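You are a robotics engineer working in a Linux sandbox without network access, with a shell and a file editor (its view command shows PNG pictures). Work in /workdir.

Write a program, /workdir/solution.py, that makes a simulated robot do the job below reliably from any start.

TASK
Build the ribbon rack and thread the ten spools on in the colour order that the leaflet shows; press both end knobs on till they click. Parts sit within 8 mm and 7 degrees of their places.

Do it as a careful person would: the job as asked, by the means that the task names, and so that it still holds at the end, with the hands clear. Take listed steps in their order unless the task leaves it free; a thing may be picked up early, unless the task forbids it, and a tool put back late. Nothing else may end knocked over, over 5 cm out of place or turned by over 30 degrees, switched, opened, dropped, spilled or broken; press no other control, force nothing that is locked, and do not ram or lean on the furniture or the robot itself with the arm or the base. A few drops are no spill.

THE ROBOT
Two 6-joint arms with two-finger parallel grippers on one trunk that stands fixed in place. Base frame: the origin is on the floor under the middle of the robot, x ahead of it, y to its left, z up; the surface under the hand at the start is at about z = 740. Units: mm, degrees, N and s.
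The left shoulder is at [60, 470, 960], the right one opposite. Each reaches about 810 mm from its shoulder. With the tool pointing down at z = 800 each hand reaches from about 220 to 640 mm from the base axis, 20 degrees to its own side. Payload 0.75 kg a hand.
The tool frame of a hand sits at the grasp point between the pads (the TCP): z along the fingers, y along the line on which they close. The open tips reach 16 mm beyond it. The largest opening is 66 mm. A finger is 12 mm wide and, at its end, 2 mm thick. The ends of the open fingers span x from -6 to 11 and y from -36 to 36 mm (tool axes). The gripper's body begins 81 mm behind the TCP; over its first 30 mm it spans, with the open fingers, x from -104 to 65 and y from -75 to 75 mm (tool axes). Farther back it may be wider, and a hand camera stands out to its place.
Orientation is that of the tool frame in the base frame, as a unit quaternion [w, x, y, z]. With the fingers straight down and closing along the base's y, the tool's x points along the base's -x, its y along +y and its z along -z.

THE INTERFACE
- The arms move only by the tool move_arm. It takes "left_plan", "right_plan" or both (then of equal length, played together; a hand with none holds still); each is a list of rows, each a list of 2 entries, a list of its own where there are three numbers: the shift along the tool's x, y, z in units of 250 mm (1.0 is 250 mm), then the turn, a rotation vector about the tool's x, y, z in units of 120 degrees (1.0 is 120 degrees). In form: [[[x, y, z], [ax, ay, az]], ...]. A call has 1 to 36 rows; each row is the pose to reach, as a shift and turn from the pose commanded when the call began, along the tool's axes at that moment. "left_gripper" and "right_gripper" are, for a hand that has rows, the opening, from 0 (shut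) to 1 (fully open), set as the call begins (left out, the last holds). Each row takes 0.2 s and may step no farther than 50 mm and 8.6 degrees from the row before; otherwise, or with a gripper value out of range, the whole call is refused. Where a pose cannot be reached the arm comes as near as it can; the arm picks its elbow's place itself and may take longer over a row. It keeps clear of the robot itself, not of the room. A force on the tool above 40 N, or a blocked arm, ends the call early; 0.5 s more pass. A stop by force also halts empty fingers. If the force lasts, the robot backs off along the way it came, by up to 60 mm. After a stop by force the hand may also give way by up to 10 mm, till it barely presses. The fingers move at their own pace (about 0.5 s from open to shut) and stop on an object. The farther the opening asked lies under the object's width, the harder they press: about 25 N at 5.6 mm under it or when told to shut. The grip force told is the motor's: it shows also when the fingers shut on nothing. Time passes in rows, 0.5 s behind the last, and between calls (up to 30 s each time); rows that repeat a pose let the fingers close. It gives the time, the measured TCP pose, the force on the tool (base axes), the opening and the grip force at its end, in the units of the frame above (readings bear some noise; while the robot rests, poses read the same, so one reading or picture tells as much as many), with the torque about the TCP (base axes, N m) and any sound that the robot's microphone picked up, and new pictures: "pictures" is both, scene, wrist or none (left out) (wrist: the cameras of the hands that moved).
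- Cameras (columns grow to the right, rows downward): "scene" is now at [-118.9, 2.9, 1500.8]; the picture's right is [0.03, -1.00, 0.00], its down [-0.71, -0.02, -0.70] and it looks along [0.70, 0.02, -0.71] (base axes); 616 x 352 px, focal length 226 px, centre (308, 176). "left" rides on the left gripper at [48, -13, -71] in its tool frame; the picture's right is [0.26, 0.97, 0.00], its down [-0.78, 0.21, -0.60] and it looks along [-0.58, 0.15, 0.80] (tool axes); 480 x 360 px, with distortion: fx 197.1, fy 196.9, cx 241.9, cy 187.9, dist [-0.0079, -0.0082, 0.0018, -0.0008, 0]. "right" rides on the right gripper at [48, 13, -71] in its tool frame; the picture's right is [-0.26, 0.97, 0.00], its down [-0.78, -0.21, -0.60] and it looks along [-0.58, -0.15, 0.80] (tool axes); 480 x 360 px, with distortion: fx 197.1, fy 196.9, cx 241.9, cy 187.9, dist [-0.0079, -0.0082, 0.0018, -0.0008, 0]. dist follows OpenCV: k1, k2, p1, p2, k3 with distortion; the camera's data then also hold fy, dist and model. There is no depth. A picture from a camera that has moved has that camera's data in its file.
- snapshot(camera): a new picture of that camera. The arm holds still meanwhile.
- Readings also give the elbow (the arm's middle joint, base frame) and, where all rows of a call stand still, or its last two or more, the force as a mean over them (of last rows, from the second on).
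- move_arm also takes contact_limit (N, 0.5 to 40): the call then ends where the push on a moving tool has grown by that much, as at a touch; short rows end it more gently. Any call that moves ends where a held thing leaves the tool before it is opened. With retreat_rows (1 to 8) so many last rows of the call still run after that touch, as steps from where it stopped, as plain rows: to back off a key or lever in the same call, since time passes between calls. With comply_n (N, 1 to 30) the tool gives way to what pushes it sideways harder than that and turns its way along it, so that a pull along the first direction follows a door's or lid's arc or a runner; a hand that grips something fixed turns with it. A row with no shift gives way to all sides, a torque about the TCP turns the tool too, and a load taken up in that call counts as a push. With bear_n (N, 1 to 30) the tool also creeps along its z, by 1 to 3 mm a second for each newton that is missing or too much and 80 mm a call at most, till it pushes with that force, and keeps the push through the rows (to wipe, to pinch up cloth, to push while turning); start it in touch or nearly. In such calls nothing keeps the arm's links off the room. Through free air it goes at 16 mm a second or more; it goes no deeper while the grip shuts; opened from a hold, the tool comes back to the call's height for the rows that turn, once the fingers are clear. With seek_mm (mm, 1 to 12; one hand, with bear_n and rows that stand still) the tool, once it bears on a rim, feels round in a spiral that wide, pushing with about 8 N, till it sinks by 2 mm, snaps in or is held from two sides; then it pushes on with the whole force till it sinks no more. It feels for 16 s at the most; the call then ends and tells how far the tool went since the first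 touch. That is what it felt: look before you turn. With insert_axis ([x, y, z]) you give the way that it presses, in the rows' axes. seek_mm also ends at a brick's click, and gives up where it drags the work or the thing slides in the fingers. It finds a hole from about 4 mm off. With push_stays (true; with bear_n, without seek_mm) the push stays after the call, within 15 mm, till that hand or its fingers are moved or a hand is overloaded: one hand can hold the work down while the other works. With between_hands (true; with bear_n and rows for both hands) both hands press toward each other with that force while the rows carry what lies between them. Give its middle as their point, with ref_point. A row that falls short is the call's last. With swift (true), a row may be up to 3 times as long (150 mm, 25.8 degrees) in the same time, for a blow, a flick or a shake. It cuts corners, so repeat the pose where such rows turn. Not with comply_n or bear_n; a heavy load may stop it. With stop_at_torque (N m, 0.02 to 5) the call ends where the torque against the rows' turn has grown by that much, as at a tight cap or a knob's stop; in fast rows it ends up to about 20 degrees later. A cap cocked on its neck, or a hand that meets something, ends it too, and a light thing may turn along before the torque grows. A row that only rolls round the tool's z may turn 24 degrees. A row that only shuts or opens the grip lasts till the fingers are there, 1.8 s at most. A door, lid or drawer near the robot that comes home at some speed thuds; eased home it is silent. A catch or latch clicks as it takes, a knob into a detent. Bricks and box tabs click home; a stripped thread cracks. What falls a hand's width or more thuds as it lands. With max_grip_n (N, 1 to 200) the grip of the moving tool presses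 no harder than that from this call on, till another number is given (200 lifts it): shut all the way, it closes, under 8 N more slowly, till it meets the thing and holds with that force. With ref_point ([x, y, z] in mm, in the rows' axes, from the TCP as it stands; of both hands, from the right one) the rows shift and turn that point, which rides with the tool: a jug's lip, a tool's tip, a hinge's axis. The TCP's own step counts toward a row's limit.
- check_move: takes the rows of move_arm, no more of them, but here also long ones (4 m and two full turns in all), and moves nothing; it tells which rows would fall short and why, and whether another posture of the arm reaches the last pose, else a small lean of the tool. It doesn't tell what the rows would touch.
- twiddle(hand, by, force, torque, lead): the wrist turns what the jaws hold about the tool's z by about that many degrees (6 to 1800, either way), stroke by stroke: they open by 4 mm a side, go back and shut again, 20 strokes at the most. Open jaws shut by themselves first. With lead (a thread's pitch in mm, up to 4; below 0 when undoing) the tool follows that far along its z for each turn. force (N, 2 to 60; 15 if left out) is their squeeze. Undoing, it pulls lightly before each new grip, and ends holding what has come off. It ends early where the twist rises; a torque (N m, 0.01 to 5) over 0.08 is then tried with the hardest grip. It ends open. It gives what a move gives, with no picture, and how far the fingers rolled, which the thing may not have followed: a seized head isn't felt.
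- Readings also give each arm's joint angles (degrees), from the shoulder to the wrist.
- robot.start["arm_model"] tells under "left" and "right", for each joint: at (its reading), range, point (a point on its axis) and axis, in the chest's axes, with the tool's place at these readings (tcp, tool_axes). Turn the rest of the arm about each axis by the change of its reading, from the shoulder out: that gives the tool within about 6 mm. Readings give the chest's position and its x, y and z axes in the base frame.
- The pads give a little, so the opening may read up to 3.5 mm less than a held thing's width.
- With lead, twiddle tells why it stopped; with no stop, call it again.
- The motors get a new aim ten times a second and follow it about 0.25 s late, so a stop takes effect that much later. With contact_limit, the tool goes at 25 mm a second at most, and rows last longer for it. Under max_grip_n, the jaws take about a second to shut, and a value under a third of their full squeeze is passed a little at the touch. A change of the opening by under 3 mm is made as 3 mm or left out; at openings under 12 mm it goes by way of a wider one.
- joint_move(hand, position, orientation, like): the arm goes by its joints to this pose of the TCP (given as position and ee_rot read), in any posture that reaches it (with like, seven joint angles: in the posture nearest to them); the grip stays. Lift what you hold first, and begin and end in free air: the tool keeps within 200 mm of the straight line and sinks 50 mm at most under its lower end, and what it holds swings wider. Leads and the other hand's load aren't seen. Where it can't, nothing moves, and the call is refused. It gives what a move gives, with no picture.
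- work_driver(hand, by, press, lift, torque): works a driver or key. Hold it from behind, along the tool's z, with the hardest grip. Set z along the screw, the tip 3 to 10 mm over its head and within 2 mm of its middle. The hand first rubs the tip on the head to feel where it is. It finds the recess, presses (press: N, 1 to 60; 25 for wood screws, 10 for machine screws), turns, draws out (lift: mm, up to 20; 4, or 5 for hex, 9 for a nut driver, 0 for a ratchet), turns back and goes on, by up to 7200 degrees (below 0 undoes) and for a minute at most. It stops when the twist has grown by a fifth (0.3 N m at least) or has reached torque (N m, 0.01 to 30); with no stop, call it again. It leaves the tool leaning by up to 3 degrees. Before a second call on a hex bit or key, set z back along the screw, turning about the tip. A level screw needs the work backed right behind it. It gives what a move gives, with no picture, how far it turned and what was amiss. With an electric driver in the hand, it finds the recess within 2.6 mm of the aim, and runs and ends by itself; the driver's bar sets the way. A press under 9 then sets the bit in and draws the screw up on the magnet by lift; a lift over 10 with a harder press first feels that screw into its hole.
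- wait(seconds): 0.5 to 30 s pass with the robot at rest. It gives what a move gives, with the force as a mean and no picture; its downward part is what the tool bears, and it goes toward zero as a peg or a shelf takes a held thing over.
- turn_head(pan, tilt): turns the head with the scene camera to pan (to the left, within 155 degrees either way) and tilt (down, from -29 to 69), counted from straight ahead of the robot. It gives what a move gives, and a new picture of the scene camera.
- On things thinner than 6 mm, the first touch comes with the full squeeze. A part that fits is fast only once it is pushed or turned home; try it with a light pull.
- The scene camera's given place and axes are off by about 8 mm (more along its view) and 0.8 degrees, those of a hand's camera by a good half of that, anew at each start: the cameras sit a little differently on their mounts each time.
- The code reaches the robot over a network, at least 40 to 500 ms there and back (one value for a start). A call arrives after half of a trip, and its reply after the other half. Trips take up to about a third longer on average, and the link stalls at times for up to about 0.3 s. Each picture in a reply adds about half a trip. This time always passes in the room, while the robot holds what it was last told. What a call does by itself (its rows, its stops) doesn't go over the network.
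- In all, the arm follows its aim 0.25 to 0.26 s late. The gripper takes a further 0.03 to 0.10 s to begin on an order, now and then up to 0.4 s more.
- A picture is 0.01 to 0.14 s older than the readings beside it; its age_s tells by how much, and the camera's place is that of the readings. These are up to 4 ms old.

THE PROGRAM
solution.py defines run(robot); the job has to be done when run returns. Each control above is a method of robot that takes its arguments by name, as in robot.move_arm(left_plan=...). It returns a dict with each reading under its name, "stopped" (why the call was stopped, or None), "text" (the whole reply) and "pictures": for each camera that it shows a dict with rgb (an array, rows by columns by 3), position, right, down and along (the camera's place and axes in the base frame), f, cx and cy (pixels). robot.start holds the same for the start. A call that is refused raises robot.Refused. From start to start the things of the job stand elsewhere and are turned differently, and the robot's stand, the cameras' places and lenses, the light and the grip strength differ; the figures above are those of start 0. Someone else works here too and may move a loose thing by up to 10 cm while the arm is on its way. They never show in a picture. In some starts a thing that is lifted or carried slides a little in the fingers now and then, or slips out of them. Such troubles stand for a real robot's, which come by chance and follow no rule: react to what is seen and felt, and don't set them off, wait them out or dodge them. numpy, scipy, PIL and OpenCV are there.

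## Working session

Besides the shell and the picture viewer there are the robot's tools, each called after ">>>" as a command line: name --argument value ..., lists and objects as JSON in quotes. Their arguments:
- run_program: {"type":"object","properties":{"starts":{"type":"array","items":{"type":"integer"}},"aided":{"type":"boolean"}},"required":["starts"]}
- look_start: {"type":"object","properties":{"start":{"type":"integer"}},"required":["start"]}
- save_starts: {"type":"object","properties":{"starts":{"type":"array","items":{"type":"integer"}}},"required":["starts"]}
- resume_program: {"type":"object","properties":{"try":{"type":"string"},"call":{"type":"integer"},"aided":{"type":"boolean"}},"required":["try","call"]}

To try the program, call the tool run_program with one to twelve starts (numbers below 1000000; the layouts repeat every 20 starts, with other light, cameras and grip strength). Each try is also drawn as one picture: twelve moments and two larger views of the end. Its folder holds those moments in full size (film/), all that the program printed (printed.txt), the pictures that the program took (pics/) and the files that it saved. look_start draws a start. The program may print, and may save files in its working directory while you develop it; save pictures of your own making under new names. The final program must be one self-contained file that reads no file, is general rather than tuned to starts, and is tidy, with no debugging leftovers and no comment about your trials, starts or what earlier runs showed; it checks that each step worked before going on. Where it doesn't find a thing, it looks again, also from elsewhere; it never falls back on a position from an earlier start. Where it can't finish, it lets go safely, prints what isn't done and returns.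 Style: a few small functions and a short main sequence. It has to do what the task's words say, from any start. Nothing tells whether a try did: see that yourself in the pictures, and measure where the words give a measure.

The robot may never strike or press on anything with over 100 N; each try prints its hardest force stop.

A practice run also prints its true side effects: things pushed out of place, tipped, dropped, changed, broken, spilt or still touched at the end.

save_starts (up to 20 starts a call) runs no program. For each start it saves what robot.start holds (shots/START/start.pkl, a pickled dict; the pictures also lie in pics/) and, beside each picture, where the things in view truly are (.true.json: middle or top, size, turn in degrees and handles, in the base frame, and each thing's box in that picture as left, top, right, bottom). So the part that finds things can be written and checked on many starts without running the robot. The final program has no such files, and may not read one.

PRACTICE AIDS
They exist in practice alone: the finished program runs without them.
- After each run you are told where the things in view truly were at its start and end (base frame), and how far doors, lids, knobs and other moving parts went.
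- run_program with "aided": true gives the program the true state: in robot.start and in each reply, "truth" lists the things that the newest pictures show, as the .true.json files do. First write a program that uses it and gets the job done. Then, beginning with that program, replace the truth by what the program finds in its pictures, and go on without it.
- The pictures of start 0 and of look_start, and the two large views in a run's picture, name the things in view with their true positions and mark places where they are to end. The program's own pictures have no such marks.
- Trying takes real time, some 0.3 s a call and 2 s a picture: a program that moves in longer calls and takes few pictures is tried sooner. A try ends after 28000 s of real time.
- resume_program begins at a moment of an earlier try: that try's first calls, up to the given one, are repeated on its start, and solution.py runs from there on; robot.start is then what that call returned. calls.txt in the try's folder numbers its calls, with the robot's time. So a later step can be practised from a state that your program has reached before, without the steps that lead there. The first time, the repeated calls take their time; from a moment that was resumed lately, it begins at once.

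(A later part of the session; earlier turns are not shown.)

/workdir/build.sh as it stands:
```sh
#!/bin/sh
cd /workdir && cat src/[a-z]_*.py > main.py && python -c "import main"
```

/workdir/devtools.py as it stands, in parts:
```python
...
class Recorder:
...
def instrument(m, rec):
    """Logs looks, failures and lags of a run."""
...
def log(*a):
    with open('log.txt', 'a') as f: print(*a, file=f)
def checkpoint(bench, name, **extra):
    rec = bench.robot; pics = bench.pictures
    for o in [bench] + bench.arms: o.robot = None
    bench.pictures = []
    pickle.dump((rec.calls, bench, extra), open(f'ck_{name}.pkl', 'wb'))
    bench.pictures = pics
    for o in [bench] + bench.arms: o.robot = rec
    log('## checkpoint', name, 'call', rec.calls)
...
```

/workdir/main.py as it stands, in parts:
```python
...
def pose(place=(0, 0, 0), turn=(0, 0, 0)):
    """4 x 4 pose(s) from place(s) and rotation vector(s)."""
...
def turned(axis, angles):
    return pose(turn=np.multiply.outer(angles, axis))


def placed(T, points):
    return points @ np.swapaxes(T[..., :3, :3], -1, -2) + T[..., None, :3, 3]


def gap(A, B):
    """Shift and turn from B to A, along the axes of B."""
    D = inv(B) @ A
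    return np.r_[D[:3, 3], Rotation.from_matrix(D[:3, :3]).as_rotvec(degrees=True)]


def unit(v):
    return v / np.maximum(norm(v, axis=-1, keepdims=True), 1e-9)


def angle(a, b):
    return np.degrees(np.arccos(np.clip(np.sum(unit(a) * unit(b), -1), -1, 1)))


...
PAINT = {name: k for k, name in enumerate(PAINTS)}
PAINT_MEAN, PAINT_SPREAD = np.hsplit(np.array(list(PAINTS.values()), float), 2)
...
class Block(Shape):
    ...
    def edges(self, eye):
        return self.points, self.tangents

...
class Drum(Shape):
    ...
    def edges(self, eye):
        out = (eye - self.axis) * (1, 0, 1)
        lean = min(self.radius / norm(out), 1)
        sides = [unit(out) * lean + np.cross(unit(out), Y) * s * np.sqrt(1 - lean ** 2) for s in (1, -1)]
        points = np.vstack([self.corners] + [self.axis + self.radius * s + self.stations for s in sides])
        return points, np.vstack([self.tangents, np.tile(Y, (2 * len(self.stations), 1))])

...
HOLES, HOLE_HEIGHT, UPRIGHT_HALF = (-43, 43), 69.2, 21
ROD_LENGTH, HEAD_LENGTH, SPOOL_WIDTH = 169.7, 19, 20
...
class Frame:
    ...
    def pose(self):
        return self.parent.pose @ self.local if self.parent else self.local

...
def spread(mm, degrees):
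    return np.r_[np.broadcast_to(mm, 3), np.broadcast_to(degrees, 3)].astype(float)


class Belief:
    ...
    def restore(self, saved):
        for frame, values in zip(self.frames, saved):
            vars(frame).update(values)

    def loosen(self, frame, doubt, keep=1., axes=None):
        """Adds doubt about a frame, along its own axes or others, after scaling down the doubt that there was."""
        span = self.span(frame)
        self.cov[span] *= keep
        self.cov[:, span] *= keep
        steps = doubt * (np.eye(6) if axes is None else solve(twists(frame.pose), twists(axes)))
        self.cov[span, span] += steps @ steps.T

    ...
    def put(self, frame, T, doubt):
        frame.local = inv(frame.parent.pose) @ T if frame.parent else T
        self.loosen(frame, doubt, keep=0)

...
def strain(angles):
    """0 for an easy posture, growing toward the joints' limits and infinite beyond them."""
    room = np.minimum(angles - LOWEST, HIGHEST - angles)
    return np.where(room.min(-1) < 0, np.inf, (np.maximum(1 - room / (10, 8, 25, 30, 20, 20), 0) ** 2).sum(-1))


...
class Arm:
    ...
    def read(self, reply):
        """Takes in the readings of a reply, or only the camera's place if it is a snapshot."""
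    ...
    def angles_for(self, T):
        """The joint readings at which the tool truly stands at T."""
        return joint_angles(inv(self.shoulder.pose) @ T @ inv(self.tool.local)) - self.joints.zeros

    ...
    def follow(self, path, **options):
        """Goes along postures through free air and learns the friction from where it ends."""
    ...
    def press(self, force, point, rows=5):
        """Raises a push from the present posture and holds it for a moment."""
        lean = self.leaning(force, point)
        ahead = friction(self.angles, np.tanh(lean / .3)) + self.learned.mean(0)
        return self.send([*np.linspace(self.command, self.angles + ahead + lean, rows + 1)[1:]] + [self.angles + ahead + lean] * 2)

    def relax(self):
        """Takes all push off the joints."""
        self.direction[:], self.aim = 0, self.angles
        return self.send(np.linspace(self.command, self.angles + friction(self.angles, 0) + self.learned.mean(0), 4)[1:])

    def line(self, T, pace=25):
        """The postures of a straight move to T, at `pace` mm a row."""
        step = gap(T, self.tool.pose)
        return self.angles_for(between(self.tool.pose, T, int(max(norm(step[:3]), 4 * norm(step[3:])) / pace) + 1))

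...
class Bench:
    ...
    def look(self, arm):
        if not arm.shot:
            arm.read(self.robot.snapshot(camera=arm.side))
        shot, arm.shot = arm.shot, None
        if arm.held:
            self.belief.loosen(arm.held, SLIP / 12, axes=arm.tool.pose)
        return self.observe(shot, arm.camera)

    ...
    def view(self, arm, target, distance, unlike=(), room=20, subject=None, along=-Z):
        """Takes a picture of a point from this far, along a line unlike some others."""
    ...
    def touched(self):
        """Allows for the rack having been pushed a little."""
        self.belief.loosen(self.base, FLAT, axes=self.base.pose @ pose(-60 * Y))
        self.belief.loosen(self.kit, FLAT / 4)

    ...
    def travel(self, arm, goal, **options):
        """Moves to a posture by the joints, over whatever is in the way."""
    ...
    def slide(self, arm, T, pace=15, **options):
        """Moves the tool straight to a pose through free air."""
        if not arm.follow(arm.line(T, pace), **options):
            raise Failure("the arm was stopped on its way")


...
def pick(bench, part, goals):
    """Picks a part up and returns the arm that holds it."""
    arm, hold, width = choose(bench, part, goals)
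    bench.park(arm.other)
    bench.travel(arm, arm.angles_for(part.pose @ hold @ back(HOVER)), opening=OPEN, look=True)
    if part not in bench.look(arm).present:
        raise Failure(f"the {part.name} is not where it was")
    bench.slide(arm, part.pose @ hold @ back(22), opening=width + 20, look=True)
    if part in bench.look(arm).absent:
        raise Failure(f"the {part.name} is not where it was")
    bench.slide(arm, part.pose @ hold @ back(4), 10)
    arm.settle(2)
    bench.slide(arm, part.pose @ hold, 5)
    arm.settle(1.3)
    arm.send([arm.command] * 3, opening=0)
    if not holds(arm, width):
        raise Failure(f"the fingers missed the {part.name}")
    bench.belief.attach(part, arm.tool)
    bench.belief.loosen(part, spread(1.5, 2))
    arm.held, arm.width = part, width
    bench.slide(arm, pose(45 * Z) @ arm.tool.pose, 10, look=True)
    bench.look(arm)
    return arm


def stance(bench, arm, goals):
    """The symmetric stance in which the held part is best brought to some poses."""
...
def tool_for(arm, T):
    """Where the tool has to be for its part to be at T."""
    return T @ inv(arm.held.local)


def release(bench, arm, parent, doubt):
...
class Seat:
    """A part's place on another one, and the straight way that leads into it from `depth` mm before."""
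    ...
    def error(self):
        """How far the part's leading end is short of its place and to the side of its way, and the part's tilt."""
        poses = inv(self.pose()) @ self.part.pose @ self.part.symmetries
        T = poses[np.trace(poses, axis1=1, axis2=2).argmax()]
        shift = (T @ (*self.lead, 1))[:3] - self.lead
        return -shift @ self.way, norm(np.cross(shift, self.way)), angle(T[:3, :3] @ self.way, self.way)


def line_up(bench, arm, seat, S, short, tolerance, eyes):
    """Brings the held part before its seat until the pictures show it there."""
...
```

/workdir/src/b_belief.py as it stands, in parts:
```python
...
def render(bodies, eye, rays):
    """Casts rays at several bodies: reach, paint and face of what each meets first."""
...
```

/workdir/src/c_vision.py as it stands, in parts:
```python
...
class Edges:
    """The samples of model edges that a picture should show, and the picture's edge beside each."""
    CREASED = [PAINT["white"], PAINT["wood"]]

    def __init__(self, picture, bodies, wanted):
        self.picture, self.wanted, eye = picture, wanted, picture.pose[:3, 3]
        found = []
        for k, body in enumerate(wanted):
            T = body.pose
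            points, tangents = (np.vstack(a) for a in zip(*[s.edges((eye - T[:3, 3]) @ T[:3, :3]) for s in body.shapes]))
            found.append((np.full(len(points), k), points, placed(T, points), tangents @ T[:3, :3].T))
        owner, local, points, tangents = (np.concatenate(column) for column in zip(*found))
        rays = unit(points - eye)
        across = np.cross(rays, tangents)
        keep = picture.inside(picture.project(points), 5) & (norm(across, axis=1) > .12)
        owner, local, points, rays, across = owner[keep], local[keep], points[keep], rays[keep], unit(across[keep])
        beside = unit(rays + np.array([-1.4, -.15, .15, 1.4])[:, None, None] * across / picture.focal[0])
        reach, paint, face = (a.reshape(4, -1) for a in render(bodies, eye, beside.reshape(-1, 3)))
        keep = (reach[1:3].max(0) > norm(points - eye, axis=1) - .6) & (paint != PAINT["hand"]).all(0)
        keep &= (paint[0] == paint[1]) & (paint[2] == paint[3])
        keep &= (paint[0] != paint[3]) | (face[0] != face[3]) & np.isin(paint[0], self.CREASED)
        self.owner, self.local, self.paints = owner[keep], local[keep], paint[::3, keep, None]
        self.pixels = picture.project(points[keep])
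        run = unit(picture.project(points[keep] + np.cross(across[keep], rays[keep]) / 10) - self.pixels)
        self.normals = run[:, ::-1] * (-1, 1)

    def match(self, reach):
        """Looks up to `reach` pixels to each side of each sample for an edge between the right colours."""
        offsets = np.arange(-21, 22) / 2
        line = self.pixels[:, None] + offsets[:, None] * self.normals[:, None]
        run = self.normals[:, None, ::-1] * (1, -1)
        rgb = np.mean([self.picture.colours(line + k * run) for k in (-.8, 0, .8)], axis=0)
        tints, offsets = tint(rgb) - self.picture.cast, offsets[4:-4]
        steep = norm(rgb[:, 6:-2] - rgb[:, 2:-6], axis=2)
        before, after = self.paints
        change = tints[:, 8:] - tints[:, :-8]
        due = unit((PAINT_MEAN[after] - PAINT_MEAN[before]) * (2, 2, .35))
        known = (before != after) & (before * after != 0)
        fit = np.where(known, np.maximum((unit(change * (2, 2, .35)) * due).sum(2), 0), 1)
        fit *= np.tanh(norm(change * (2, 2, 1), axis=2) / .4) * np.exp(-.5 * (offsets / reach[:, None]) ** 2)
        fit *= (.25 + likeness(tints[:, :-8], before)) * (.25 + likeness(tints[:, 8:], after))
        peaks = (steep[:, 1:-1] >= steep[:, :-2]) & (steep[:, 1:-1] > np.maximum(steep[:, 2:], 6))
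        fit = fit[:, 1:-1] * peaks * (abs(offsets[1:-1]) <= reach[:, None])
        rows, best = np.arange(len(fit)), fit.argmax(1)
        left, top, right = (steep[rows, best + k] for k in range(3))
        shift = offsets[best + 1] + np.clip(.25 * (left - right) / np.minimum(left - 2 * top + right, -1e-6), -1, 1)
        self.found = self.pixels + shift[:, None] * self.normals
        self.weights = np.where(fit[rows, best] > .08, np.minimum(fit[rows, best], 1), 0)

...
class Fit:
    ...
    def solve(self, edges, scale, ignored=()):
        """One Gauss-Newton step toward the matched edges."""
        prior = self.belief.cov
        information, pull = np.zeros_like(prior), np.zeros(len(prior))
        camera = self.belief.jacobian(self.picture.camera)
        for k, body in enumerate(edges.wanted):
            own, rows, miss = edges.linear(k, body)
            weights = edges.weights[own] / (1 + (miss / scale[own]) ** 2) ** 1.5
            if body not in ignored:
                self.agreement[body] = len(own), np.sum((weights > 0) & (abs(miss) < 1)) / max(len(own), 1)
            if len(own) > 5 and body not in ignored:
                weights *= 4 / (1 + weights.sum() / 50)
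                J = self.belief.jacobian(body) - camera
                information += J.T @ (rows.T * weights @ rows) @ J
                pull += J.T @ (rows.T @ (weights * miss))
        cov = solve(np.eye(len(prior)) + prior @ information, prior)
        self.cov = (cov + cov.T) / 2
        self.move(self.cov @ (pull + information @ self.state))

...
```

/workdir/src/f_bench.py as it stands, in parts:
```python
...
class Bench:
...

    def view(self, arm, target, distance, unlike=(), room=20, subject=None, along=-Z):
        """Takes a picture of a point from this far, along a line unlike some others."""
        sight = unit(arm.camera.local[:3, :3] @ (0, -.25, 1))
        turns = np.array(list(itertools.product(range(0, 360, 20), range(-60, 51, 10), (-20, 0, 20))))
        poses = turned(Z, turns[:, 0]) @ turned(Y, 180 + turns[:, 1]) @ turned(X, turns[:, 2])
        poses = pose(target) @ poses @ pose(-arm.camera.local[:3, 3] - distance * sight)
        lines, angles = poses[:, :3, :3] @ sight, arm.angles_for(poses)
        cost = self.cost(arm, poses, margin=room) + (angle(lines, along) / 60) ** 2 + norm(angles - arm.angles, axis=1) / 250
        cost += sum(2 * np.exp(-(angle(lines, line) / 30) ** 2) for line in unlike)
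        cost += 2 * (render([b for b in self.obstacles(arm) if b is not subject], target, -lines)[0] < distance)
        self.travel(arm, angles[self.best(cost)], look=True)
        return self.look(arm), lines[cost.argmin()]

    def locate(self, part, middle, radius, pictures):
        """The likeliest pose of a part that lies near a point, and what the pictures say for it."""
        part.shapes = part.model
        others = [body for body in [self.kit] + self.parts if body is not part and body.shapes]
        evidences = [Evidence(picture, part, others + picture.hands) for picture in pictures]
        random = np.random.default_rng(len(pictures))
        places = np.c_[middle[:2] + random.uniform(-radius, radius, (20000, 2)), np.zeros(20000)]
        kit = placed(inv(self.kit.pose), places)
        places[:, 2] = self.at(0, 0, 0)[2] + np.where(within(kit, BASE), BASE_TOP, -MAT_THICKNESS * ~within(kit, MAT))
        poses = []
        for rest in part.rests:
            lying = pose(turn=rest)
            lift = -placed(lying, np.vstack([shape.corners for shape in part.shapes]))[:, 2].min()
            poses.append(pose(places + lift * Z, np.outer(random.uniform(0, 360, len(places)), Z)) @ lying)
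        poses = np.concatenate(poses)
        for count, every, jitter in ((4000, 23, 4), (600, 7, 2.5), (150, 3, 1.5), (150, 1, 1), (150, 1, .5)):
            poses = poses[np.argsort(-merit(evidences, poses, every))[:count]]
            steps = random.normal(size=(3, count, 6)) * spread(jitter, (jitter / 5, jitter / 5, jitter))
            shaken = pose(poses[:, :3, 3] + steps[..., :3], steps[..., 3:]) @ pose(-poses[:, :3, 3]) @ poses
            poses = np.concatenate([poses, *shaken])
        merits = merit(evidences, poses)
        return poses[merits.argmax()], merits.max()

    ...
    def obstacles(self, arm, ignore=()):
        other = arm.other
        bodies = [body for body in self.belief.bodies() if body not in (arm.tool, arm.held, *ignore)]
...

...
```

>>> run_program --starts '[0]'

```text
start 0: the program crashed; ended at 110 s after 36 calls; force stops 0; side effects: none; picture: runs/014_start0/film.png
truly, at the start (base frame, mm): white upright middle [480.0, 251.0, 797.0], turned -90.0 degrees; headed rod middle [342.0, 104.0, 767.0], turned 0.0 degrees; blue ribbon spool middle [471.0, -105.0, 772.0], turned 0.0 degrees; purple ribbon spool middle [388.0, -161.0, 772.0], turned 0.0 degrees; pink ribbon spool middle [554.0, -105.0, 772.0], turned 0.0 degrees; grey ribbon spool middle [388.0, -49.0, 772.0], turned 0.0 degrees; black ribbon spool middle [305.0, -105.0, 772.0], turned 0.0 degrees; headed rod middle [286.0, 104.0, 767.0], turned 0.0 degrees; red ribbon spool middle [554.0, -161.0, 772.0], turned 0.0 degrees; orange ribbon spool middle [305.0, -49.0, 772.0], turned 0.0 degrees; yellow ribbon spool middle [471.0, -161.0, 772.0], turned 0.0 degrees; green ribbon spool middle [305.0, -161.0, 772.0], turned 0.0 degrees;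 teal ribbon spool middle [388.0, -105.0, 772.0], turned 0.0 degrees; white tie bar middle [400.0, 340.0, 765.0], turned 35.0 degrees; brown end knob middle [325.0, 330.0, 761.0], turned 0.0 degrees; brown end knob middle [325.0, 267.0, 761.0], turned 0.0 degrees
truly, at the end (base frame, mm): white upright middle [475.0, 157.0, 804.0], turned 90.0 degrees; headed rod middle [342.0, 104.0, 767.0], turned 0.0 degrees; blue ribbon spool middle [471.0, -106.0, 772.0], turned 0.0 degrees; purple ribbon spool middle [388.0, -162.0, 772.0], turned 0.0 degrees; pink ribbon spool middle [554.0, -106.0, 772.0], turned 0.0 degrees; grey ribbon spool middle [388.0, -50.0, 772.0], turned 0.0 degrees; black ribbon spool middle [305.0, -106.0, 772.0], turned 0.0 degrees; headed rod middle [286.0, 104.0, 767.0], turned 0.0 degrees; red ribbon spool middle [554.0, -162.0, 772.0], turned 0.0 degrees; orange ribbon spool middle [305.0, -50.0, 772.0], turned 0.0 degrees; yellow ribbon spool middle [471.0, -162.0, 772.0], turned 0.0 degrees; green ribbon spool middle [305.0, -162.0, 772.0], turned 0.0 degrees; teal ribbon spool middle [388.0, -106.0, 772.0], turned 0.0 degrees; white tie bar middle [400.0, 340.0, 765.0], turned 35.0 degrees; brown end knob middle [325.0, 330.0, 761.0], turned 0.0 degrees; brown end knob middle [325.0, 267.0, 761.0], turned 0.0 degrees
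upright 0.8670483874513273 [ 4.74 95.5  -1.65  0.69 -0.31  1.99]
tie bar 0.8528926390315225 [-75.22 182.79  16.    -0.26  -0.03 -54.76]
Traceback (most recent call last):
  File "solution.py", line 14, in run
    arm = m.pick(bench, part, goals)
  File "/workdir/devtools.py", line 68, in pk
    FOCUS[:] = [part]; log('== pick', part.name); return pick(bench, part, *a, **k)
                                                         ~~~~^^^^^^^^^^^^^^^^^^^^^^
  File "/workdir/main.py", line 1224, in pick
    arm, hold, width = choose(bench, part, goals)
                       ~~~~~~^^^^^^^^^^^^^^^^^^^^
  File "/workdir/main.py", line 1215, in choose
    return options[bench.best(np.array([option[0] for option in options]))][1:]
                   ~~~~~~~~~~^^^^^^^^^^^^^^^^^^^^^^^^^^^^^^^^^^^^^^^^^^^^^
  File "/workdir/main.py", line 1147, in best
    raise Failure("no hand reaches there")
main.Failure: no hand reaches there
```

```bash
cd /workdir && sed -n '/checkpoint survey/,$p' runs/014_start0/log.txt | grep -v '^   \[' | sed -E 's/ (green|yellow|red|blue|purple|teal|pink|orange|grey|black):[^ ]*//g' | cut -c1-250; tail -5 runs/014_start0/printed.txt
```

```text
## checkpoint survey call 14
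== pick upright
[15] left camera 0.1s kit:190/0.81/0.60 upright:78/1.00/0.95
[16] left camera 0.1s kit:160/0.90/0.67 upright:76/1.00/0.86
[20] left camera 0.2s kit:0/0.00/-1.00? upright:55/0.93/0.66
grip [ -0.87  -0.97  72.16   0.14 179.78   0.43]
[22] left camera 0.2s kit:148/0.87/0.74 upright:55/0.95/0.66
before [37.89  1.11  0.89] base [-0.21  0.23  0.1 ] lag [-0.35 -0.96 -0.8  -0.05 -0.36  0.27] F [-11.3   8.7  -2.7]
[30] left camera 0.2s kit:108/0.79/0.84 upright:54/0.91/0.83
lined [25.77  0.14  0.17] base [-0.23  0.23  0.1 ] lag [ 0.24 -2.71  0.02 -0.16 -0.24 -0.26] F [ 6.3 -5.5 -5.7]
## checkpoint lined0 call 30
moved 8 [8.14 0.65 0.09] base [-0.23  0.23  0.1 ] lag [-0.44 -0.65 -0.43 -0.18  0.03 -0.12] F [-0.2  0.4  1.5]
[31] left camera 0.2s kit:71/0.73/0.86 upright:52/0.96/0.86
seen [7.96 0.64 0.16] base [-0.36 -0.03  0.09] lag [-0.44 -0.65 -0.43 -0.18  0.03 -0.12] F [-0.2  0.4  1.5]
moved 0 [-0.24  0.62  0.05] base [-0.36 -0.03  0.09] lag [ 0.3  -0.64 -0.41 -0.07  0.02  0.4 ] F [-3.7  1.2  3.1]
[32] left camera 0.2s kit:52/0.67/0.87 upright:46/0.96/0.85
seen [-0.14  0.13  0.18] base [-0.22  0.26 -0.04] lag [ 0.3  -0.64 -0.41 -0.07  0.02  0.4 ] F [-3.7  1.2  3.1]
pressed [-0.1   0.7   0.19] base [-0.22  0.26 -0.04] lag [ 0.01  0.12 -0.1   0.03  0.1   0.06] F [-1.2  0.1  8.9]
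relaxed [0.48 1.36 0.07] base [-0.22  0.26 -0.04] lag [-0.03 -1.49 -0.47  0.04 -0.4  -0.02] F [-8.2  5.8 -3.6]
[36] left camera 0.2s kit:395/0.83/0.78 upright:79/1.00/0.71
released [0.2  0.37 0.14] base [-0.06  0.3  -0.01] lag [-0.08 -1.94 -1.36 -0.12  0.43 -0.12] F [ 0.2 -1.  -4.7]
[   0.35   -0.12    0.2     0.14   -0.17 -179.93]
## checkpoint done0 call 36
== pick rod
    return options[bench.best(np.array([option[0] for option in options]))][1:]
                   ~~~~~~~~~~^^^^^^^^^^^^^^^^^^^^^^^^^^^^^^^^^^^^^^^^^^^^^
  File "/workdir/main.py", line 1147, in best
    raise Failure("no hand reaches there")
main.Failure: no hand reaches there
```

```bash
cd /workdir && cat > solution.py <<'E'
import sys; sys.path.insert(0, '/workdir')
from devtools import *
import main as m
from main import *
def run(robot):
    rec = Recorder(robot); instrument(m, rec)
    bench = restore('014_start0/ck_done0.pkl', rec)
    bench.belief.put(bench.upright, bench.upright.pose @ turned(Z, 180), spread(.3, .2))
    seats = [None]+[Seat(rod, bench.upright, (x, UPRIGHT_HALF, HOLE_HEIGHT), -Y, ROD_LENGTH, -ROD_LENGTH * Y) for rod, x in zip(bench.rods, HOLES[::-1])]
    for seat in seats[1:]:
        part = seat.part
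        def state(tag): log(tag, np.round(seat.error(), 2), 'base', gap(bench.base.local, np.eye(4))[[0,1,5]], 'lag', arm.command - arm.angles, 'F', arm.force)
        goals = [seat.pose(seat.depth + 20), seat.pose()]
        arm = m.pick(bench, part, goals)
        log('grip', gap(part.local, np.eye(4)))
        S = stance(bench, arm, goals)
        bench.travel(arm, arm.angles_for(tool_for(arm, goals[0] @ S)), look=True)
        bench.look(arm); state('before')
        line_up(bench, arm, seat, S, seat.depth + 6, .9, [arm]); state('lined')
        checkpoint(bench, 'lined%d' % seats.index(seat), S=S)
        for short in [seat.depth - 12] + ([110, 55] if part in bench.rods else []) + [0]:
            bench.slide(arm, tool_for(arm, seat.pose(short) @ S), 3 if short == seat.depth - 12 else 6, look=True); state('moved %d' % short)
            bench.touched()
            bench.look(arm); state('seen')
        arm.press(6 * seat.pose()[:3, :3] @ seat.way, arm.tool.pose[:3, 3]); state('pressed')
        arm.relax(); state('relaxed')
        bench.touched()
        bench.belief.put(part, part.pose @ inv(S), spread(1, 1))
        release(bench, arm, seat.parent, spread(1, 1)); state('released')
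        log(gap(part.local, seat.local))
        checkpoint(bench, 'done%d' % seats.index(seat))
E
cat > show.sh <<'E'
#!/bin/sh
# show.sh RUN [from-pattern]
cd /workdir; sed -n "/${2:-.}/,\$p" runs/$1*/log.txt | grep -v '^   \[' | sed -E 's/ (green|yellow|red|blue|purple|teal|pink|orange|grey|black):[^ ]*!//g' | cut -c1-${W:-230}; grep -A30 Traceback runs/$1*/printed.txt | tail -8
E
chmod +x show.sh
```

```text
(no output)
```

>>> resume_program --try "014_start0" --call 36

```text
start 0: the program crashed; ended at 215 s after 42 calls; force stops 0; side effects: ribbon rod1 is still touched; picture: runs/015_start0/film.png
truly, at the start (base frame, mm): white upright middle [480.0, 251.0, 797.0], turned -90.0 degrees; headed rod middle [342.0, 104.0, 767.0], turned 0.0 degrees; blue ribbon spool middle [471.0, -105.0, 772.0], turned 0.0 degrees; purple ribbon spool middle [388.0, -161.0, 772.0], turned 0.0 degrees; pink ribbon spool middle [554.0, -105.0, 772.0], turned 0.0 degrees; grey ribbon spool middle [388.0, -49.0, 772.0], turned 0.0 degrees; black ribbon spool middle [305.0, -105.0, 772.0], turned 0.0 degrees; headed rod middle [286.0, 104.0, 767.0], turned 0.0 degrees; red ribbon spool middle [554.0, -161.0, 772.0], turned 0.0 degrees; orange ribbon spool middle [305.0, -49.0, 772.0], turned 0.0 degrees; yellow ribbon spool middle [471.0, -161.0, 772.0], turned 0.0 degrees; green ribbon spool middle [305.0, -161.0, 772.0], turned 0.0 degrees; teal ribbon spool middle [388.0, -105.0, 772.0], turned 0.0 degrees; white tie bar middle [400.0, 340.0, 765.0], turned 35.0 degrees; brown end knob middle [325.0, 330.0, 761.0], turned 0.0 degrees; brown end knob middle [325.0, 267.0, 761.0], turned 0.0 degrees
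truly, at the end (base frame, mm): white upright middle [560.0, 72.0, 804.0], turned 39.0 degrees; headed rod middle [645.0, 162.0, 749.0], turned -3.0 degrees; blue ribbon spool middle [471.0, -106.0, 773.0], turned 0.0 degrees; purple ribbon spool middle [388.0, -162.0, 773.0], turned 0.0 degrees; pink ribbon spool middle [554.0, -106.0, 773.0], turned 0.0 degrees; grey ribbon spool middle [388.0, -50.0, 773.0], turned 0.0 degrees; black ribbon spool middle [305.0, -106.0, 773.0], turned 0.0 degrees; headed rod middle [433.0, 236.0, 821.0], turned 3.0 degrees; red ribbon spool middle [554.0, -162.0, 773.0], turned 0.0 degrees; orange ribbon spool middle [305.0, -50.0, 773.0], turned 0.0 degrees; yellow ribbon spool middle [471.0, -162.0, 773.0], turned 0.0 degrees; green ribbon spool middle [305.0, -162.0, 773.0], turned 0.0 degrees; teal ribbon spool middle [388.0, -106.0, 773.0], turned 0.0 degrees; white tie bar middle [400.0, 340.0, 765.0], turned 35.0 degrees; brown end knob middle [325.0, 330.0, 761.0], turned 0.0 degrees; brown end knob middle [325.0, 267.0, 761.0], turned 0.0 degrees
Traceback (most recent call last):
  File "solution.py", line 22, in run
    bench.slide(arm, tool_for(arm, seat.pose(short) @ S), 3 if short == seat.depth - 12 else 6, look=True); state('moved %d' % short)
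    ~~~~~~~~~~~^^^^^^^^^^^^^^^^^^^^^^^^^^^^^^^^^^^^^^^^^^^^^^^^^^^^^^^^^^^^^^^^^^^^^^^^^^^^^^^^^^^^^^^^^^^
  File "/workdir/main.py", line 1180, in slide
    raise Failure("the arm was stopped on its way")
main.Failure: the arm was stopped on its way
```

```bash
cd /workdir && ./show.sh 015
```

```text
== pick rod
[37] left camera 0.6s kit:372/0.79/0.87 rod:137/0.53/0.53
[38] left camera 0.6s kit:199/0.84/0.89 rod:118/0.53/0.40
[42] left camera 1.2s kit:163/0.74/0.82 rod:75/0.71/0.33?
grip [  -7.21   -0.94   14.49 -109.45 -108.12   32.08]
[43] left camera 0.7s kit:404/0.86/0.75 rod:114/0.18/0.30! rod:36/0.33/0.01! knob:45/0.53/0.18!
before [194.31   1.89   0.55] base [-0.11  0.12  0.03] lag [-0.13 -0.67 -0.33 -0.43 -0.19 -0.09] F [-5.2  0.   2.6]
[51] left camera 0.6s kit:381/0.85/0.80 rod:115/0.14/0.36! rod:51/0.43/0.14! knob:40/0.50/0.22!
lined [176.42   0.54   0.26] base [-0.17  0.12  0.04] lag [ 0.07 -0.5  -0.13 -0.47 -0.08  0.14] F [ 0.8 -1.3  2.2]
## checkpoint lined1 call 51
moved 157 [167.03   2.48   0.36] base [-0.17  0.12  0.04] lag [-1.41 -0.64 -0.32 -0.54 -0.24 -0.62] F [0.2 4.2 0.6]
[52] left camera 0.6s kit:391/0.76/0.80 base:37/0.86/0.17! rod:111/0.14/0.32! rod:56/0.39/0.18! knob:24/0.54/0.21!
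seen [167.38   2.81   0.32] base [-0.47 -0.19  0.09] lag [-1.41 -0.64 -0.32 -0.54 -0.24 -0.62] F [0.2 4.2 0.6]
moved 110 [139.22  20.16   3.45] base [-0.47 -0.19  0.09] lag [-3.87 -0.51 -0.85 -1.19  0.28  0.01] F [-7.7  9.2  1.5]
[53] left camera 0.8s kit:346/0.66/0.84 base:35/0.00/0.04! rod:89/0.12/0.35! rod:53/0.25/0.39!
seen [139.51  20.05   3.44] base [-0.49 -0.2   0.09] lag [-3.87 -0.51 -0.85 -1.19  0.28  0.01] F [-7.7  9.2  1.5]
moved 55 [82.11 21.44  3.38] base [-0.49 -0.2   0.09] lag [-3.98 -0.41 -1.01 -1.06  0.14  0.22] F [-7.1 10.4  1.5]
[54] left camera 0.9s kit:213/0.66/0.92 base:71/0.01/0.03! upright:48/0.10/0.26! rod:58/0.19/0.33! rod:55/0.27/0.48!
seen [82.11 21.2   3.29] base [-0.49 -0.19  0.09] lag [-3.98 -0.41 -1.01 -1.06  0.14  0.22] F [-7.1 10.4  1.5]
moved 0 [6.56 6.49 1.37] base [-0.49 -0.19  0.09] lag [-1.98 -0.45 -1.13 -0.98 -0.13  0.49] F [-11.8   9.2   2.4]
[55] left camera 1.0s kit:55/0.85/0.91 base:102/0.01/0.00! upright:65/0.14/0.10! rod:29/0.10/0.20!
seen [6.67 8.33 1.57] base [-0.5  -0.19  0.09] lag [-1.98 -0.45 -1.13 -0.98 -0.13  0.49] F [-11.8   9.2   2.4]
pressed [5.62 8.1  1.49] base [-0.5  -0.19  0.09] lag [-1.23 -1.56 -0.69 -1.03 -0.06  0.14] F [ 0.4  3.  -2.3]
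relaxed [5.74 8.95 1.69] base [-0.5  -0.19  0.09] lag [-0.44 -1.13 -0.79 -0.16  0.3   0.07] F [-5.3  1.9 -2.1]
[59] left camera 0.7s kit:293/0.53/0.83 base:124/0.00/0.00! upright:112/0.03/0.12! rod:70/0.09/0.42!
released [6.17 8.99 1.72] base [-0.5  -0.19  0.09] lag [ 0.21 -1.67 -0.55 -0.14  0.41 -0.29] F [11.  -2.8 -3.7]
[ 3.88  6.09  0.18 -0.18  0.5   1.71]
## checkpoint done1 call 59
== pick rod
[60] left camera 0.6s kit:501/0.79/0.85 base:124/0.03/0.03! upright:20/0.00/0.07! rod:142/0.57/0.67
[61] left camera 0.6s kit:381/0.80/0.89 base:44/0.00/0.00! rod:132/0.73/0.60
[67] left camera 1.1s kit:228/0.79/0.92 base:69/0.00/0.00! upright:17/0.24/0.06! rod:123/0.72/0.55
grip [  -8.2    -0.25   10.25 -117.5  -119.25   16.64]
[69] left camera 0.9s kit:186/0.83/0.62 base:23/0.04/0.04! upright:65/0.29/0.38! rod:26/0.15/0.04! rod:127/0.31/0.40?
before [192.77   2.29   0.49] base [-0.5  -0.19  0.09] lag [ 0.06 -0.02 -0.25 -0.92  0.28  0.33] F [-1.6 -1.5  2.4]
[76] left camera 0.8s kit:227/0.75/0.71 upright:57/0.28/0.40! rod:19/0.05/0.06! rod:124/0.40/0.46
lined [175.6    0.9    0.36] base [-0.49 -0.19  0.09] lag [ 0.26 -1.2  -0.11 -0.2   0.29 -0.35] F [ 5.3 -1.8 -7.1]
## checkpoint lined2 call 76
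moved 157 [159.05   2.84   0.3 ] base [-0.49 -0.19  0.09] lag [-0.66 -0.21 -0.78 -0.73  0.09  0.32] F [-3.5  2.2  2.2]
[77] left camera 0.6s kit:232/0.76/0.76 upright:58/0.22/0.41! rod:114/0.43/0.51
seen [159.12   3.44   0.58] base [-0.48 -0.19  0.09] lag [-0.66 -0.21 -0.78 -0.73  0.09  0.32] F [-3.5  2.2  2.2]
  [78] move_arm {'pictures': 'wrist'} None :: left hand out of reach, approached as far as the arm can: row 6 (row 6: joint 4 at its end (1 is at the shoulder); short by 7.0 mm and 1.0 degrees)
  File "solution.py", line 22, in run
    bench.slide(arm, tool_for(arm, seat.pose(short) @ S), 3 if short == seat.depth - 12 else 6, look=True); state('moved %d' % short)
    ~~~~~~~~~~~^^^^^^^^^^^^^^^^^^^^^^^^^^^^^^^^^^^^^^^^^^^^^^^^^^^^^^^^^^^^^^^^^^^^^^^^^^^^^^^^^^^^^^^^^^^
  File "/workdir/main.py", line 1180, in slide
    raise Failure("the arm was stopped on its way")
main.Failure: the arm was stopped on its way
```

```bash
cd /workdir && cat > crop.py <<'E'
import cv2,sys,numpy as np
# crop.py out x0 y0 w h scale cols files
out=sys.argv[1]; x,y,w,h=map(int,sys.argv[2:6]); sc=float(sys.argv[6]); cols=int(sys.argv[7]); ims=[]
for f in sys.argv[8:]:
    im=cv2.imread(f)
    if im.shape[1]==480: im=cv2.resize(cv2.rotate(im,cv2.ROTATE_180),None,fx=2,fy=2,interpolation=cv2.INTER_CUBIC)
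    im=cv2.resize(im[y:y+h,x:x+w],None,fx=sc,fy=sc,interpolation=cv2.INTER_CUBIC); cv2.putText(im,f.split('/')[-1][:-4],(3,14),0,0.5,(0,255,255),1); ims.append(im)
while len(ims)%cols: ims.append(ims[0]*0)
cv2.imwrite(out,np.vstack([np.hstack(ims[k:k+cols]) for k in range(0,len(ims),cols)]))
E
python crop.py view/a.png 380 180 260 340 1.4 4 runs/015_start0/ov/0{42,43,51,52}.jpg
```

```text
(no output)
```

View /workdir/view/a.png

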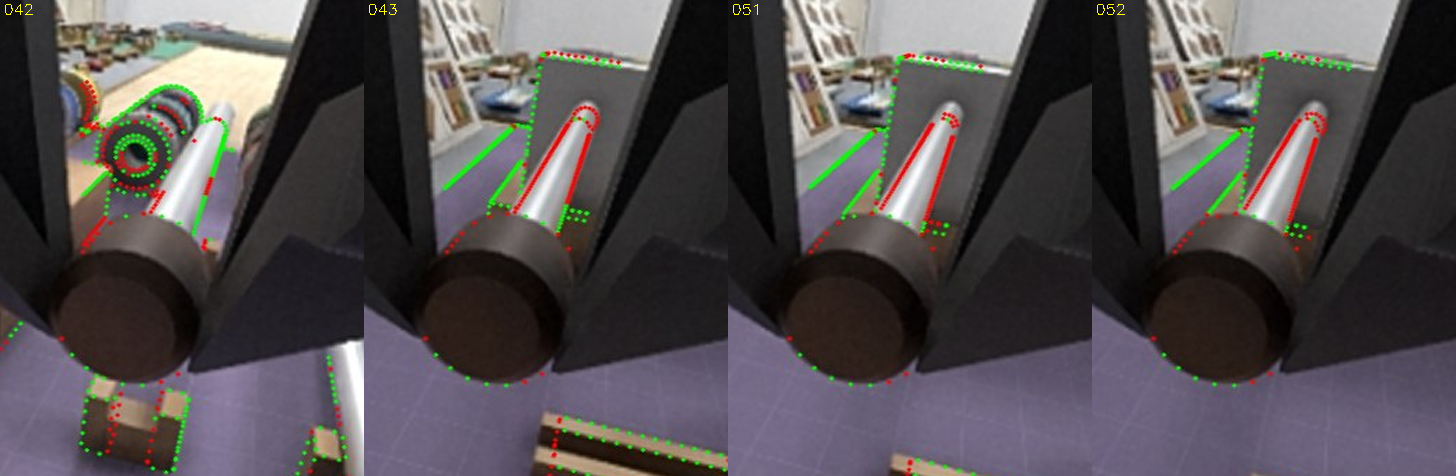

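```bash
cd /workdir && python - <<'E'
p='src/c_vision.py'; s=open(p).read()
s=s.replace('''        keep &= (paint[0] != paint[3]) | (face[0] != face[3]) & np.isin(paint[0], self.CREASED)
''','''        contrast = norm((PAINT_MEAN[paint[0]] - PAINT_MEAN[paint[3]]) * self.WEIGHTS, axis=1) > .15
        keep &= np.where(paint[0] == paint[3], (face[0] != face[3]) & np.isin(paint[0], self.CREASED),
                         contrast | (paint[0] * paint[3] == PAINT["any"]))
        self.outward = np.sign(np.minimum(reach[3, keep], 1e4) - np.minimum(reach[0, keep], 1e4)) * (paint[0] != paint[3])[keep]
''')
s=s.replace('''    CREASED = [PAINT["white"], PAINT["wood"]]
''','''    CREASED, WEIGHTS = [PAINT["white"], PAINT["wood"]], (2, 2, .35)
''')
s=s.replace("* (2, 2, .35))\n        known","* self.WEIGHTS)\n        known").replace("unit(change * (2, 2, .35))","unit(change * self.WEIGHTS)")
s=s.replace('''                information += J.T @ (rows.T * weights @ rows) @ J
                pull += J.T @ (rows.T @ (weights * miss))
''','''                swell = weights * edges.outward[own]  # blur may widen or narrow the whole outline
                weighted = rows.T * weights - np.outer(rows.T @ swell, swell) / (swell @ edges.outward[own] + 10)
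                information += J.T @ weighted @ rows @ J
                pull += J.T @ weighted @ miss
''')
open(p,'w').write(s)
p='src/g_handling.py'; s=open(p).read()
s=s.replace("bench.belief.loosen(part, spread(1.5, 2))","bench.belief.loosen(part, spread((.7, 2, .7), (1.5, .7, 1.5)), axes=arm.tool.pose)")
open(p,'w').write(s)
E
./build.sh
cat > solution.py <<'E'
import sys; sys.path.insert(0, '/workdir')
from devtools import *
import main as m
from main import *
def run(robot):
    rec = Recorder(robot); instrument(m, rec)
    bench = restore('014_start0/ck_done0.pkl', rec)
    bench.belief.put(bench.upright, bench.upright.pose @ turned(Z, 180), spread(.3, .2))
    seats = [None]+[Seat(rod, bench.upright, (x, UPRIGHT_HALF, HOLE_HEIGHT), -Y, ROD_LENGTH, -ROD_LENGTH * Y) for rod, x in zip(bench.rods, HOLES[::-1])]
    for seat in seats[1:]:
        part = seat.part
        def state(tag): log(tag, np.round(seat.error(), 2), 'base', gap(bench.base.local, np.eye(4))[[0,1,5]], 'lag', arm.command - arm.angles, 'F', arm.force, 'grip', gap(part.local, G))
        goals = [seat.pose(seat.depth + 20), seat.pose()]
        arm = m.pick(bench, part, goals); G = part.local
        S = stance(bench, arm, goals)
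        bench.travel(arm, arm.angles_for(tool_for(arm, goals[0] @ S)), look=True)
        bench.look(arm); state('before')
        lines = []
        for along in ((0, .3, -1), (1, .2, -.7)):
            lines.append(bench.view(arm.other, placed(part.pose, [-110 * Y])[0], 200, lines, room=30, subject=part, along=unit(np.array(along)))[1]); state('viewed')
        line_up(bench, arm, seat, S, seat.depth + 6, .9, [arm.other, arm]); state('lined')
        checkpoint(bench, 'lined%d' % seats.index(seat), S=S)
        for short in [seat.depth - 12, 130, 60, 0]:
            ok = arm.follow(arm.line(tool_for(arm, seat.pose(short) @ S), 3 if short == seat.depth - 12 else 5), look=True, contact_limit=8); state('moved %d %s' % (short, ok))
            bench.touched()
            bench.look(arm); bench.look(arm.other); state('seen')
            if seat.error()[0] > short + 7 or not ok: return
        arm.press(5 * seat.pose()[:3, :3] @ seat.way, arm.tool.pose[:3, 3]); state('pressed')
        arm.relax(); state('relaxed')
        bench.touched()
        bench.belief.put(part, part.pose @ inv(S), spread(1, 1))
        release(bench, arm, seat.parent, spread(1, 1)); state('released')
        bench.look(arm.other)
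        log(gap(part.local, seat.local))
        checkpoint(bench, 'done%d' % seats.index(seat))
E
sed -i 's/    return points @ np.swapaxes(T\[..., :3, :3\], -1, -2)/    return np.asarray(points) @ np.swapaxes(T[..., :3, :3], -1, -2)/' src/a_shapes.py; ./build.sh
```

```text
(no output)
```

>>> resume_program --try "014_start0" --call 36

```text
start 0: the program crashed; ended at 133 s after 8 calls; force stops 0; side effects: ribbon rod0 is still touched; picture: runs/016_start0/film.png
truly, at the start (base frame, mm): white upright middle [480.0, 251.0, 797.0], turned -90.0 degrees; headed rod middle [342.0, 104.0, 767.0], turned 0.0 degrees; blue ribbon spool middle [471.0, -105.0, 772.0], turned 0.0 degrees; purple ribbon spool middle [388.0, -161.0, 772.0], turned 0.0 degrees; pink ribbon spool middle [554.0, -105.0, 772.0], turned 0.0 degrees; grey ribbon spool middle [388.0, -49.0, 772.0], turned 0.0 degrees; black ribbon spool middle [305.0, -105.0, 772.0], turned 0.0 degrees; headed rod middle [286.0, 104.0, 767.0], turned 0.0 degrees; red ribbon spool middle [554.0, -161.0, 772.0], turned 0.0 degrees; orange ribbon spool middle [305.0, -49.0, 772.0], turned 0.0 degrees; yellow ribbon spool middle [471.0, -161.0, 772.0], turned 0.0 degrees; green ribbon spool middle [305.0, -161.0, 772.0], turned 0.0 degrees; teal ribbon spool middle [388.0, -105.0, 772.0], turned 0.0 degrees; white tie bar middle [400.0, 340.0, 765.0], turned 35.0 degrees; brown end knob middle [325.0, 330.0, 761.0], turned 0.0 degrees; brown end knob middle [325.0, 267.0, 761.0], turned 0.0 degrees
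truly, at the end (base frame, mm): white upright middle [475.0, 157.0, 804.0], turned 90.0 degrees; headed rod middle [517.0, 298.0, 823.0], turned 5.0 degrees; blue ribbon spool middle [471.0, -106.0, 773.0], turned 0.0 degrees; purple ribbon spool middle [388.0, -162.0, 772.0], turned 0.0 degrees; pink ribbon spool middle [554.0, -106.0, 773.0], turned 0.0 degrees; grey ribbon spool middle [388.0, -50.0, 773.0], turned 0.0 degrees; black ribbon spool middle [305.0, -106.0, 773.0], turned 0.0 degrees; headed rod middle [286.0, 104.0, 767.0], turned 0.0 degrees; red ribbon spool middle [554.0, -162.0, 772.0], turned 0.0 degrees; orange ribbon spool middle [305.0, -50.0, 773.0], turned 0.0 degrees; yellow ribbon spool middle [471.0, -162.0, 772.0], turned 0.0 degrees; green ribbon spool middle [305.0, -162.0, 772.0], turned 0.0 degrees; teal ribbon spool middle [388.0, -106.0, 773.0], turned 0.0 degrees; white tie bar middle [400.0, 340.0, 765.0], turned 35.0 degrees; brown end knob middle [325.0, 330.0, 761.0], turned 0.0 degrees; brown end knob middle [325.0, 267.0, 761.0], turned 0.0 degrees
Traceback (most recent call last):
  File "solution.py", line 20, in run
    lines.append(bench.view(arm.other, placed(part.pose, [-110 * Y])[0], 200, lines, room=30, subject=part, along=unit(np.array(along)))[1]); state('viewed')
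                 ~~~~~~~~~~^^^^^^^^^^^^^^^^^^^^^^^^^^^^^^^^^^^^^^^^^^^^^^^^^^^^^^^^^^^^^^^^^^^^^^^^^^^^^^^^^^^^^^^^^^^^^^^^^^^^^^^^^^^^^
  File "/workdir/main.py", line 1103, in view
    self.travel(arm, angles[self.best(cost)], look=True)
                            ~~~~~~~~~^^^^^^
  File "/workdir/main.py", line 1152, in best
    raise Failure("no hand reaches there")
main.Failure: no hand reaches there
```

```bash
cd /workdir && ./show.sh 016
```

```text
== pick rod
[37] left camera 0.7s kit:374/0.79/0.86 rod:136/0.60/0.51
[38] left camera 0.7s kit:198/0.82/0.88 rod:123/0.52/0.42
[43] left camera 0.6s kit:155/0.76/0.83 rod:80/0.80/0.36
[44] left camera 0.3s kit:395/0.89/0.75 rod:37/0.92/0.37 rod:25/0.00/0.00! knob:45/0.49/0.21!
before [193.27   2.55   0.84] base [-0.16  0.14  0.04] lag [-0.04 -0.58 -0.54 -0.54 -0.21  0.07] F [-8.9 -0.6  2.1] grip [-0.17 -0.48  0.07 -0.27  0.02  0.03]
    lines.append(bench.view(arm.other, placed(part.pose, [-110 * Y])[0], 200, lines, room=30, subject=part, along=unit(np.array(along)))[1]); state('viewed')
                 ~~~~~~~~~~^^^^^^^^^^^^^^^^^^^^^^^^^^^^^^^^^^^^^^^^^^^^^^^^^^^^^^^^^^^^^^^^^^^^^^^^^^^^^^^^^^^^^^^^^^^^^^^^^^^^^^^^^^^^^
  File "/workdir/main.py", line 1103, in view
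    self.travel(arm, angles[self.best(cost)], look=True)
                            ~~~~~~~~~^^^^^^
  File "/workdir/main.py", line 1152, in best
    raise Failure("no hand reaches there")
main.Failure: no hand reaches there
```

```bash
cd /workdir && python - <<'E'
p='src/f_bench.py'; s=open(p).read()
old=s[s.index("    def view(self"):s.index("    def locate(self")]
new='''    def view(self, arm, target, distance, unlike=(), room=20, subject=None, along=-Z):
        """Takes a picture of a point from about this far, along a line unlike some others."""
        sight = unit(arm.camera.local[:3, :3] @ (0, -.25, 1))
        turns = np.array(list(itertools.product(range(0, 360, 20), range(-60, 51, 10), (-40, -20, 0, 20, 40), (1, 1.35, 1.8))))
        poses = turned(Z, turns[:, 0]) @ turned(Y, 180 + turns[:, 1]) @ turned(X, turns[:, 2])
        poses = pose(target) @ poses @ pose(-arm.camera.local[:3, 3] - distance * turns[:, 3:] * sight)
        lines, angles = poses[:, :3, :3] @ sight, arm.angles_for(poses)
        cost = (angle(lines, unit(np.array(along))) / 45) ** 2 + 2 * np.log(turns[:, 3]) + norm(angles - arm.angles, axis=1) / 250
        cost += sum(2 * np.exp(-(angle(lines, line) / 30) ** 2) for line in unlike)
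        cost += 2 * (render([b for b in self.obstacles(arm) if b is not subject], target, -lines)[0] < distance)
        few = np.argsort(cost + strain(angles))[:500]
        best = few[self.best(cost[few] + self.cost(arm, poses[few], margin=room))]
        self.travel(arm, angles[best], look=True)
        return self.look(arm), lines[best]

'''
s=s.replace(old,new)
open(p,'w').write(s)
E
./build.sh
```

```text
(no output)
```

>>> resume_program --try "014_start0" --call 36

```text
start 0: the program ran to its end; ended at 188 s after 49 calls; force stops 0; side effects: ribbon rod0 is still touched; picture: runs/017_start0/film.png
truly, at the start (base frame, mm): white upright middle [480.0, 251.0, 797.0], turned -90.0 degrees; headed rod middle [342.0, 104.0, 767.0], turned 0.0 degrees; blue ribbon spool middle [471.0, -105.0, 772.0], turned 0.0 degrees; purple ribbon spool middle [388.0, -161.0, 772.0], turned 0.0 degrees; pink ribbon spool middle [554.0, -105.0, 772.0], turned 0.0 degrees; grey ribbon spool middle [388.0, -49.0, 772.0], turned 0.0 degrees; black ribbon spool middle [305.0, -105.0, 772.0], turned 0.0 degrees; headed rod middle [286.0, 104.0, 767.0], turned 0.0 degrees; red ribbon spool middle [554.0, -161.0, 772.0], turned 0.0 degrees; orange ribbon spool middle [305.0, -49.0, 772.0], turned 0.0 degrees; yellow ribbon spool middle [471.0, -161.0, 772.0], turned 0.0 degrees; green ribbon spool middle [305.0, -161.0, 772.0], turned 0.0 degrees; teal ribbon spool middle [388.0, -105.0, 772.0], turned 0.0 degrees; white tie bar middle [400.0, 340.0, 765.0], turned 35.0 degrees; brown end knob middle [325.0, 330.0, 761.0], turned 0.0 degrees; brown end knob middle [325.0, 267.0, 761.0], turned 0.0 degrees
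truly, at the end (base frame, mm): white upright middle [475.0, 157.0, 805.0], turned 90.0 degrees; headed rod middle [521.0, 272.0, 824.0], turned 8.0 degrees; blue ribbon spool middle [471.0, -106.0, 773.0], turned 0.0 degrees; purple ribbon spool middle [388.0, -162.0, 773.0], turned 0.0 degrees; pink ribbon spool middle [554.0, -106.0, 773.0], turned 0.0 degrees; grey ribbon spool middle [388.0, -50.0, 773.0], turned 0.0 degrees; headed rod middle [286.0, 104.0, 767.0], turned 0.0 degrees; red ribbon spool middle [554.0, -162.0, 773.0], turned 0.0 degrees; yellow ribbon spool middle [471.0, -162.0, 773.0], turned 0.0 degrees; teal ribbon spool middle [388.0, -106.0, 773.0], turned 0.0 degrees; white tie bar middle [400.0, 340.0, 765.0], turned 35.0 degrees; brown end knob middle [325.0, 330.0, 761.0], turned 0.0 degrees; brown end knob middle [325.0, 267.0, 761.0], turned 0.0 degrees; orange hand wheel middle [490.0, 441.0, 774.0], turned 0.0 degrees; silver cross bar middle [580.0, 499.0, 761.0], turned -90.0 degrees; white feed table middle [490.0, 530.0, 774.0], turned -90.0 degrees
```

```bash
cd /workdir && ./show.sh 017
```

```text
== pick rod
[37] left camera 0.7s kit:373/0.78/0.86 rod:137/0.58/0.51
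[38] left camera 0.7s kit:196/0.82/0.88 rod:123/0.60/0.41
[42] left camera 0.7s kit:160/0.75/0.82 rod:86/0.78/0.34?
[43] left camera 0.7s kit:399/0.87/0.76 rod:40/0.97/0.44 rod:32/0.22/0.00! knob:46/0.52/0.24!
before [192.86   4.32   1.41] base [-0.13  0.12  0.01] lag [-0.2  -0.86 -0.2  -0.38 -0.52 -0.05] F [-8.9 -1.   2. ] grip [-0.12 -1.46 -1.1   0.85  0.01 -0.52]
[44] right camera 0.2s kit:467/0.91/0.81 rod:144/0.81/0.75
viewed [193.65   6.45   2.08] base [-0.12  0.09  0.02] lag [-0.11 -0.9  -0.09 -0.34 -0.39  0.04] F [-5.3 -0.9  1.8] grip [-0.19 -0.59 -0.56  1.79  0.04 -0.51]
[45] right camera 0.4s kit:297/0.86/0.83 rod:140/0.59/0.83
viewed [194.11   9.5    2.81] base [-0.1   0.02 -0.  ] lag [-0.12 -0.95 -0.03 -0.34 -0.41  0.04] F [-5.1 -0.4  0.7] grip [-0.17 -0.55 -0.7   2.71  0.06 -0.22]
[53] right camera 0.4s kit:295/0.89/0.84 rod:144/0.51/0.80
[54] left camera 0.3s kit:386/0.83/0.79 base:28/0.89/0.23! rod:30/0.77/0.39 rod:53/0.43/0.17! knob:30/0.50/0.22!
[60] right camera 0.4s kit:296/0.86/0.82 rod:144/0.65/0.75
[61] left camera 0.3s kit:395/0.81/0.80 base:31/0.84/0.21! rod:31/0.90/0.40 rod:57/0.37/0.18! knob:29/0.48/0.25!
[69] right camera 0.3s kit:295/0.87/0.83 rod:140/0.56/0.78
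[70] left camera 0.3s kit:391/0.83/0.80 base:28/0.86/0.18! rod:25/0.96/0.41 rod:57/0.44/0.19! knob:32/0.50/0.23!
[73] right camera 0.4s kit:297/0.87/0.84 rod:147/0.60/0.78
[74] left camera 0.3s kit:389/0.82/0.78 base:34/0.82/0.18! rod:29/0.97/0.37 rod:57/0.39/0.16! knob:31/0.48/0.21!
[82] right camera 0.4s kit:296/0.85/0.83 rod:146/0.59/0.76
[83] left camera 0.3s kit:394/0.83/0.79 base:34/0.82/0.18! rod:27/0.96/0.41 rod:56/0.43/0.20!
lined [177.26   2.88   0.47] base [-0.18 -0.03 -0.03] lag [ 0.18 -2.22 -0.03 -0.3  -0.09  0.33] F [ 6.6  0.8 -4.6] grip [-0.13 -0.94 -1.29  4.15  0.08 -0.07]
## checkpoint lined1 call 83
moved 157 True [167.4    3.64   0.73] base [-0.18 -0.03 -0.03] lag [-1.45 -1.96 -0.1  -1.11 -0.16 -0.31] F [ 5.1  4.3 -3.6] grip [-0.13 -0.94 -1.29  4.15  0.08 -0.07]
[84] left camera 0.3s kit:402/0.77/0.81 base:30/0.83/0.12! rod:32/0.94/0.42
[85] right camera 0.4s kit:299/0.89/0.81 rod:132/0.77/0.81
seen [168.74   4.09   1.02] base [-0.09 -1.05 -0.23] lag [-1.45 -1.96 -0.1  -1.11 -0.16 -0.31] F [ 5.1  4.3 -3.6] grip [-0.13 -0.77 -1.14  4.29  0.08  0.04]
```

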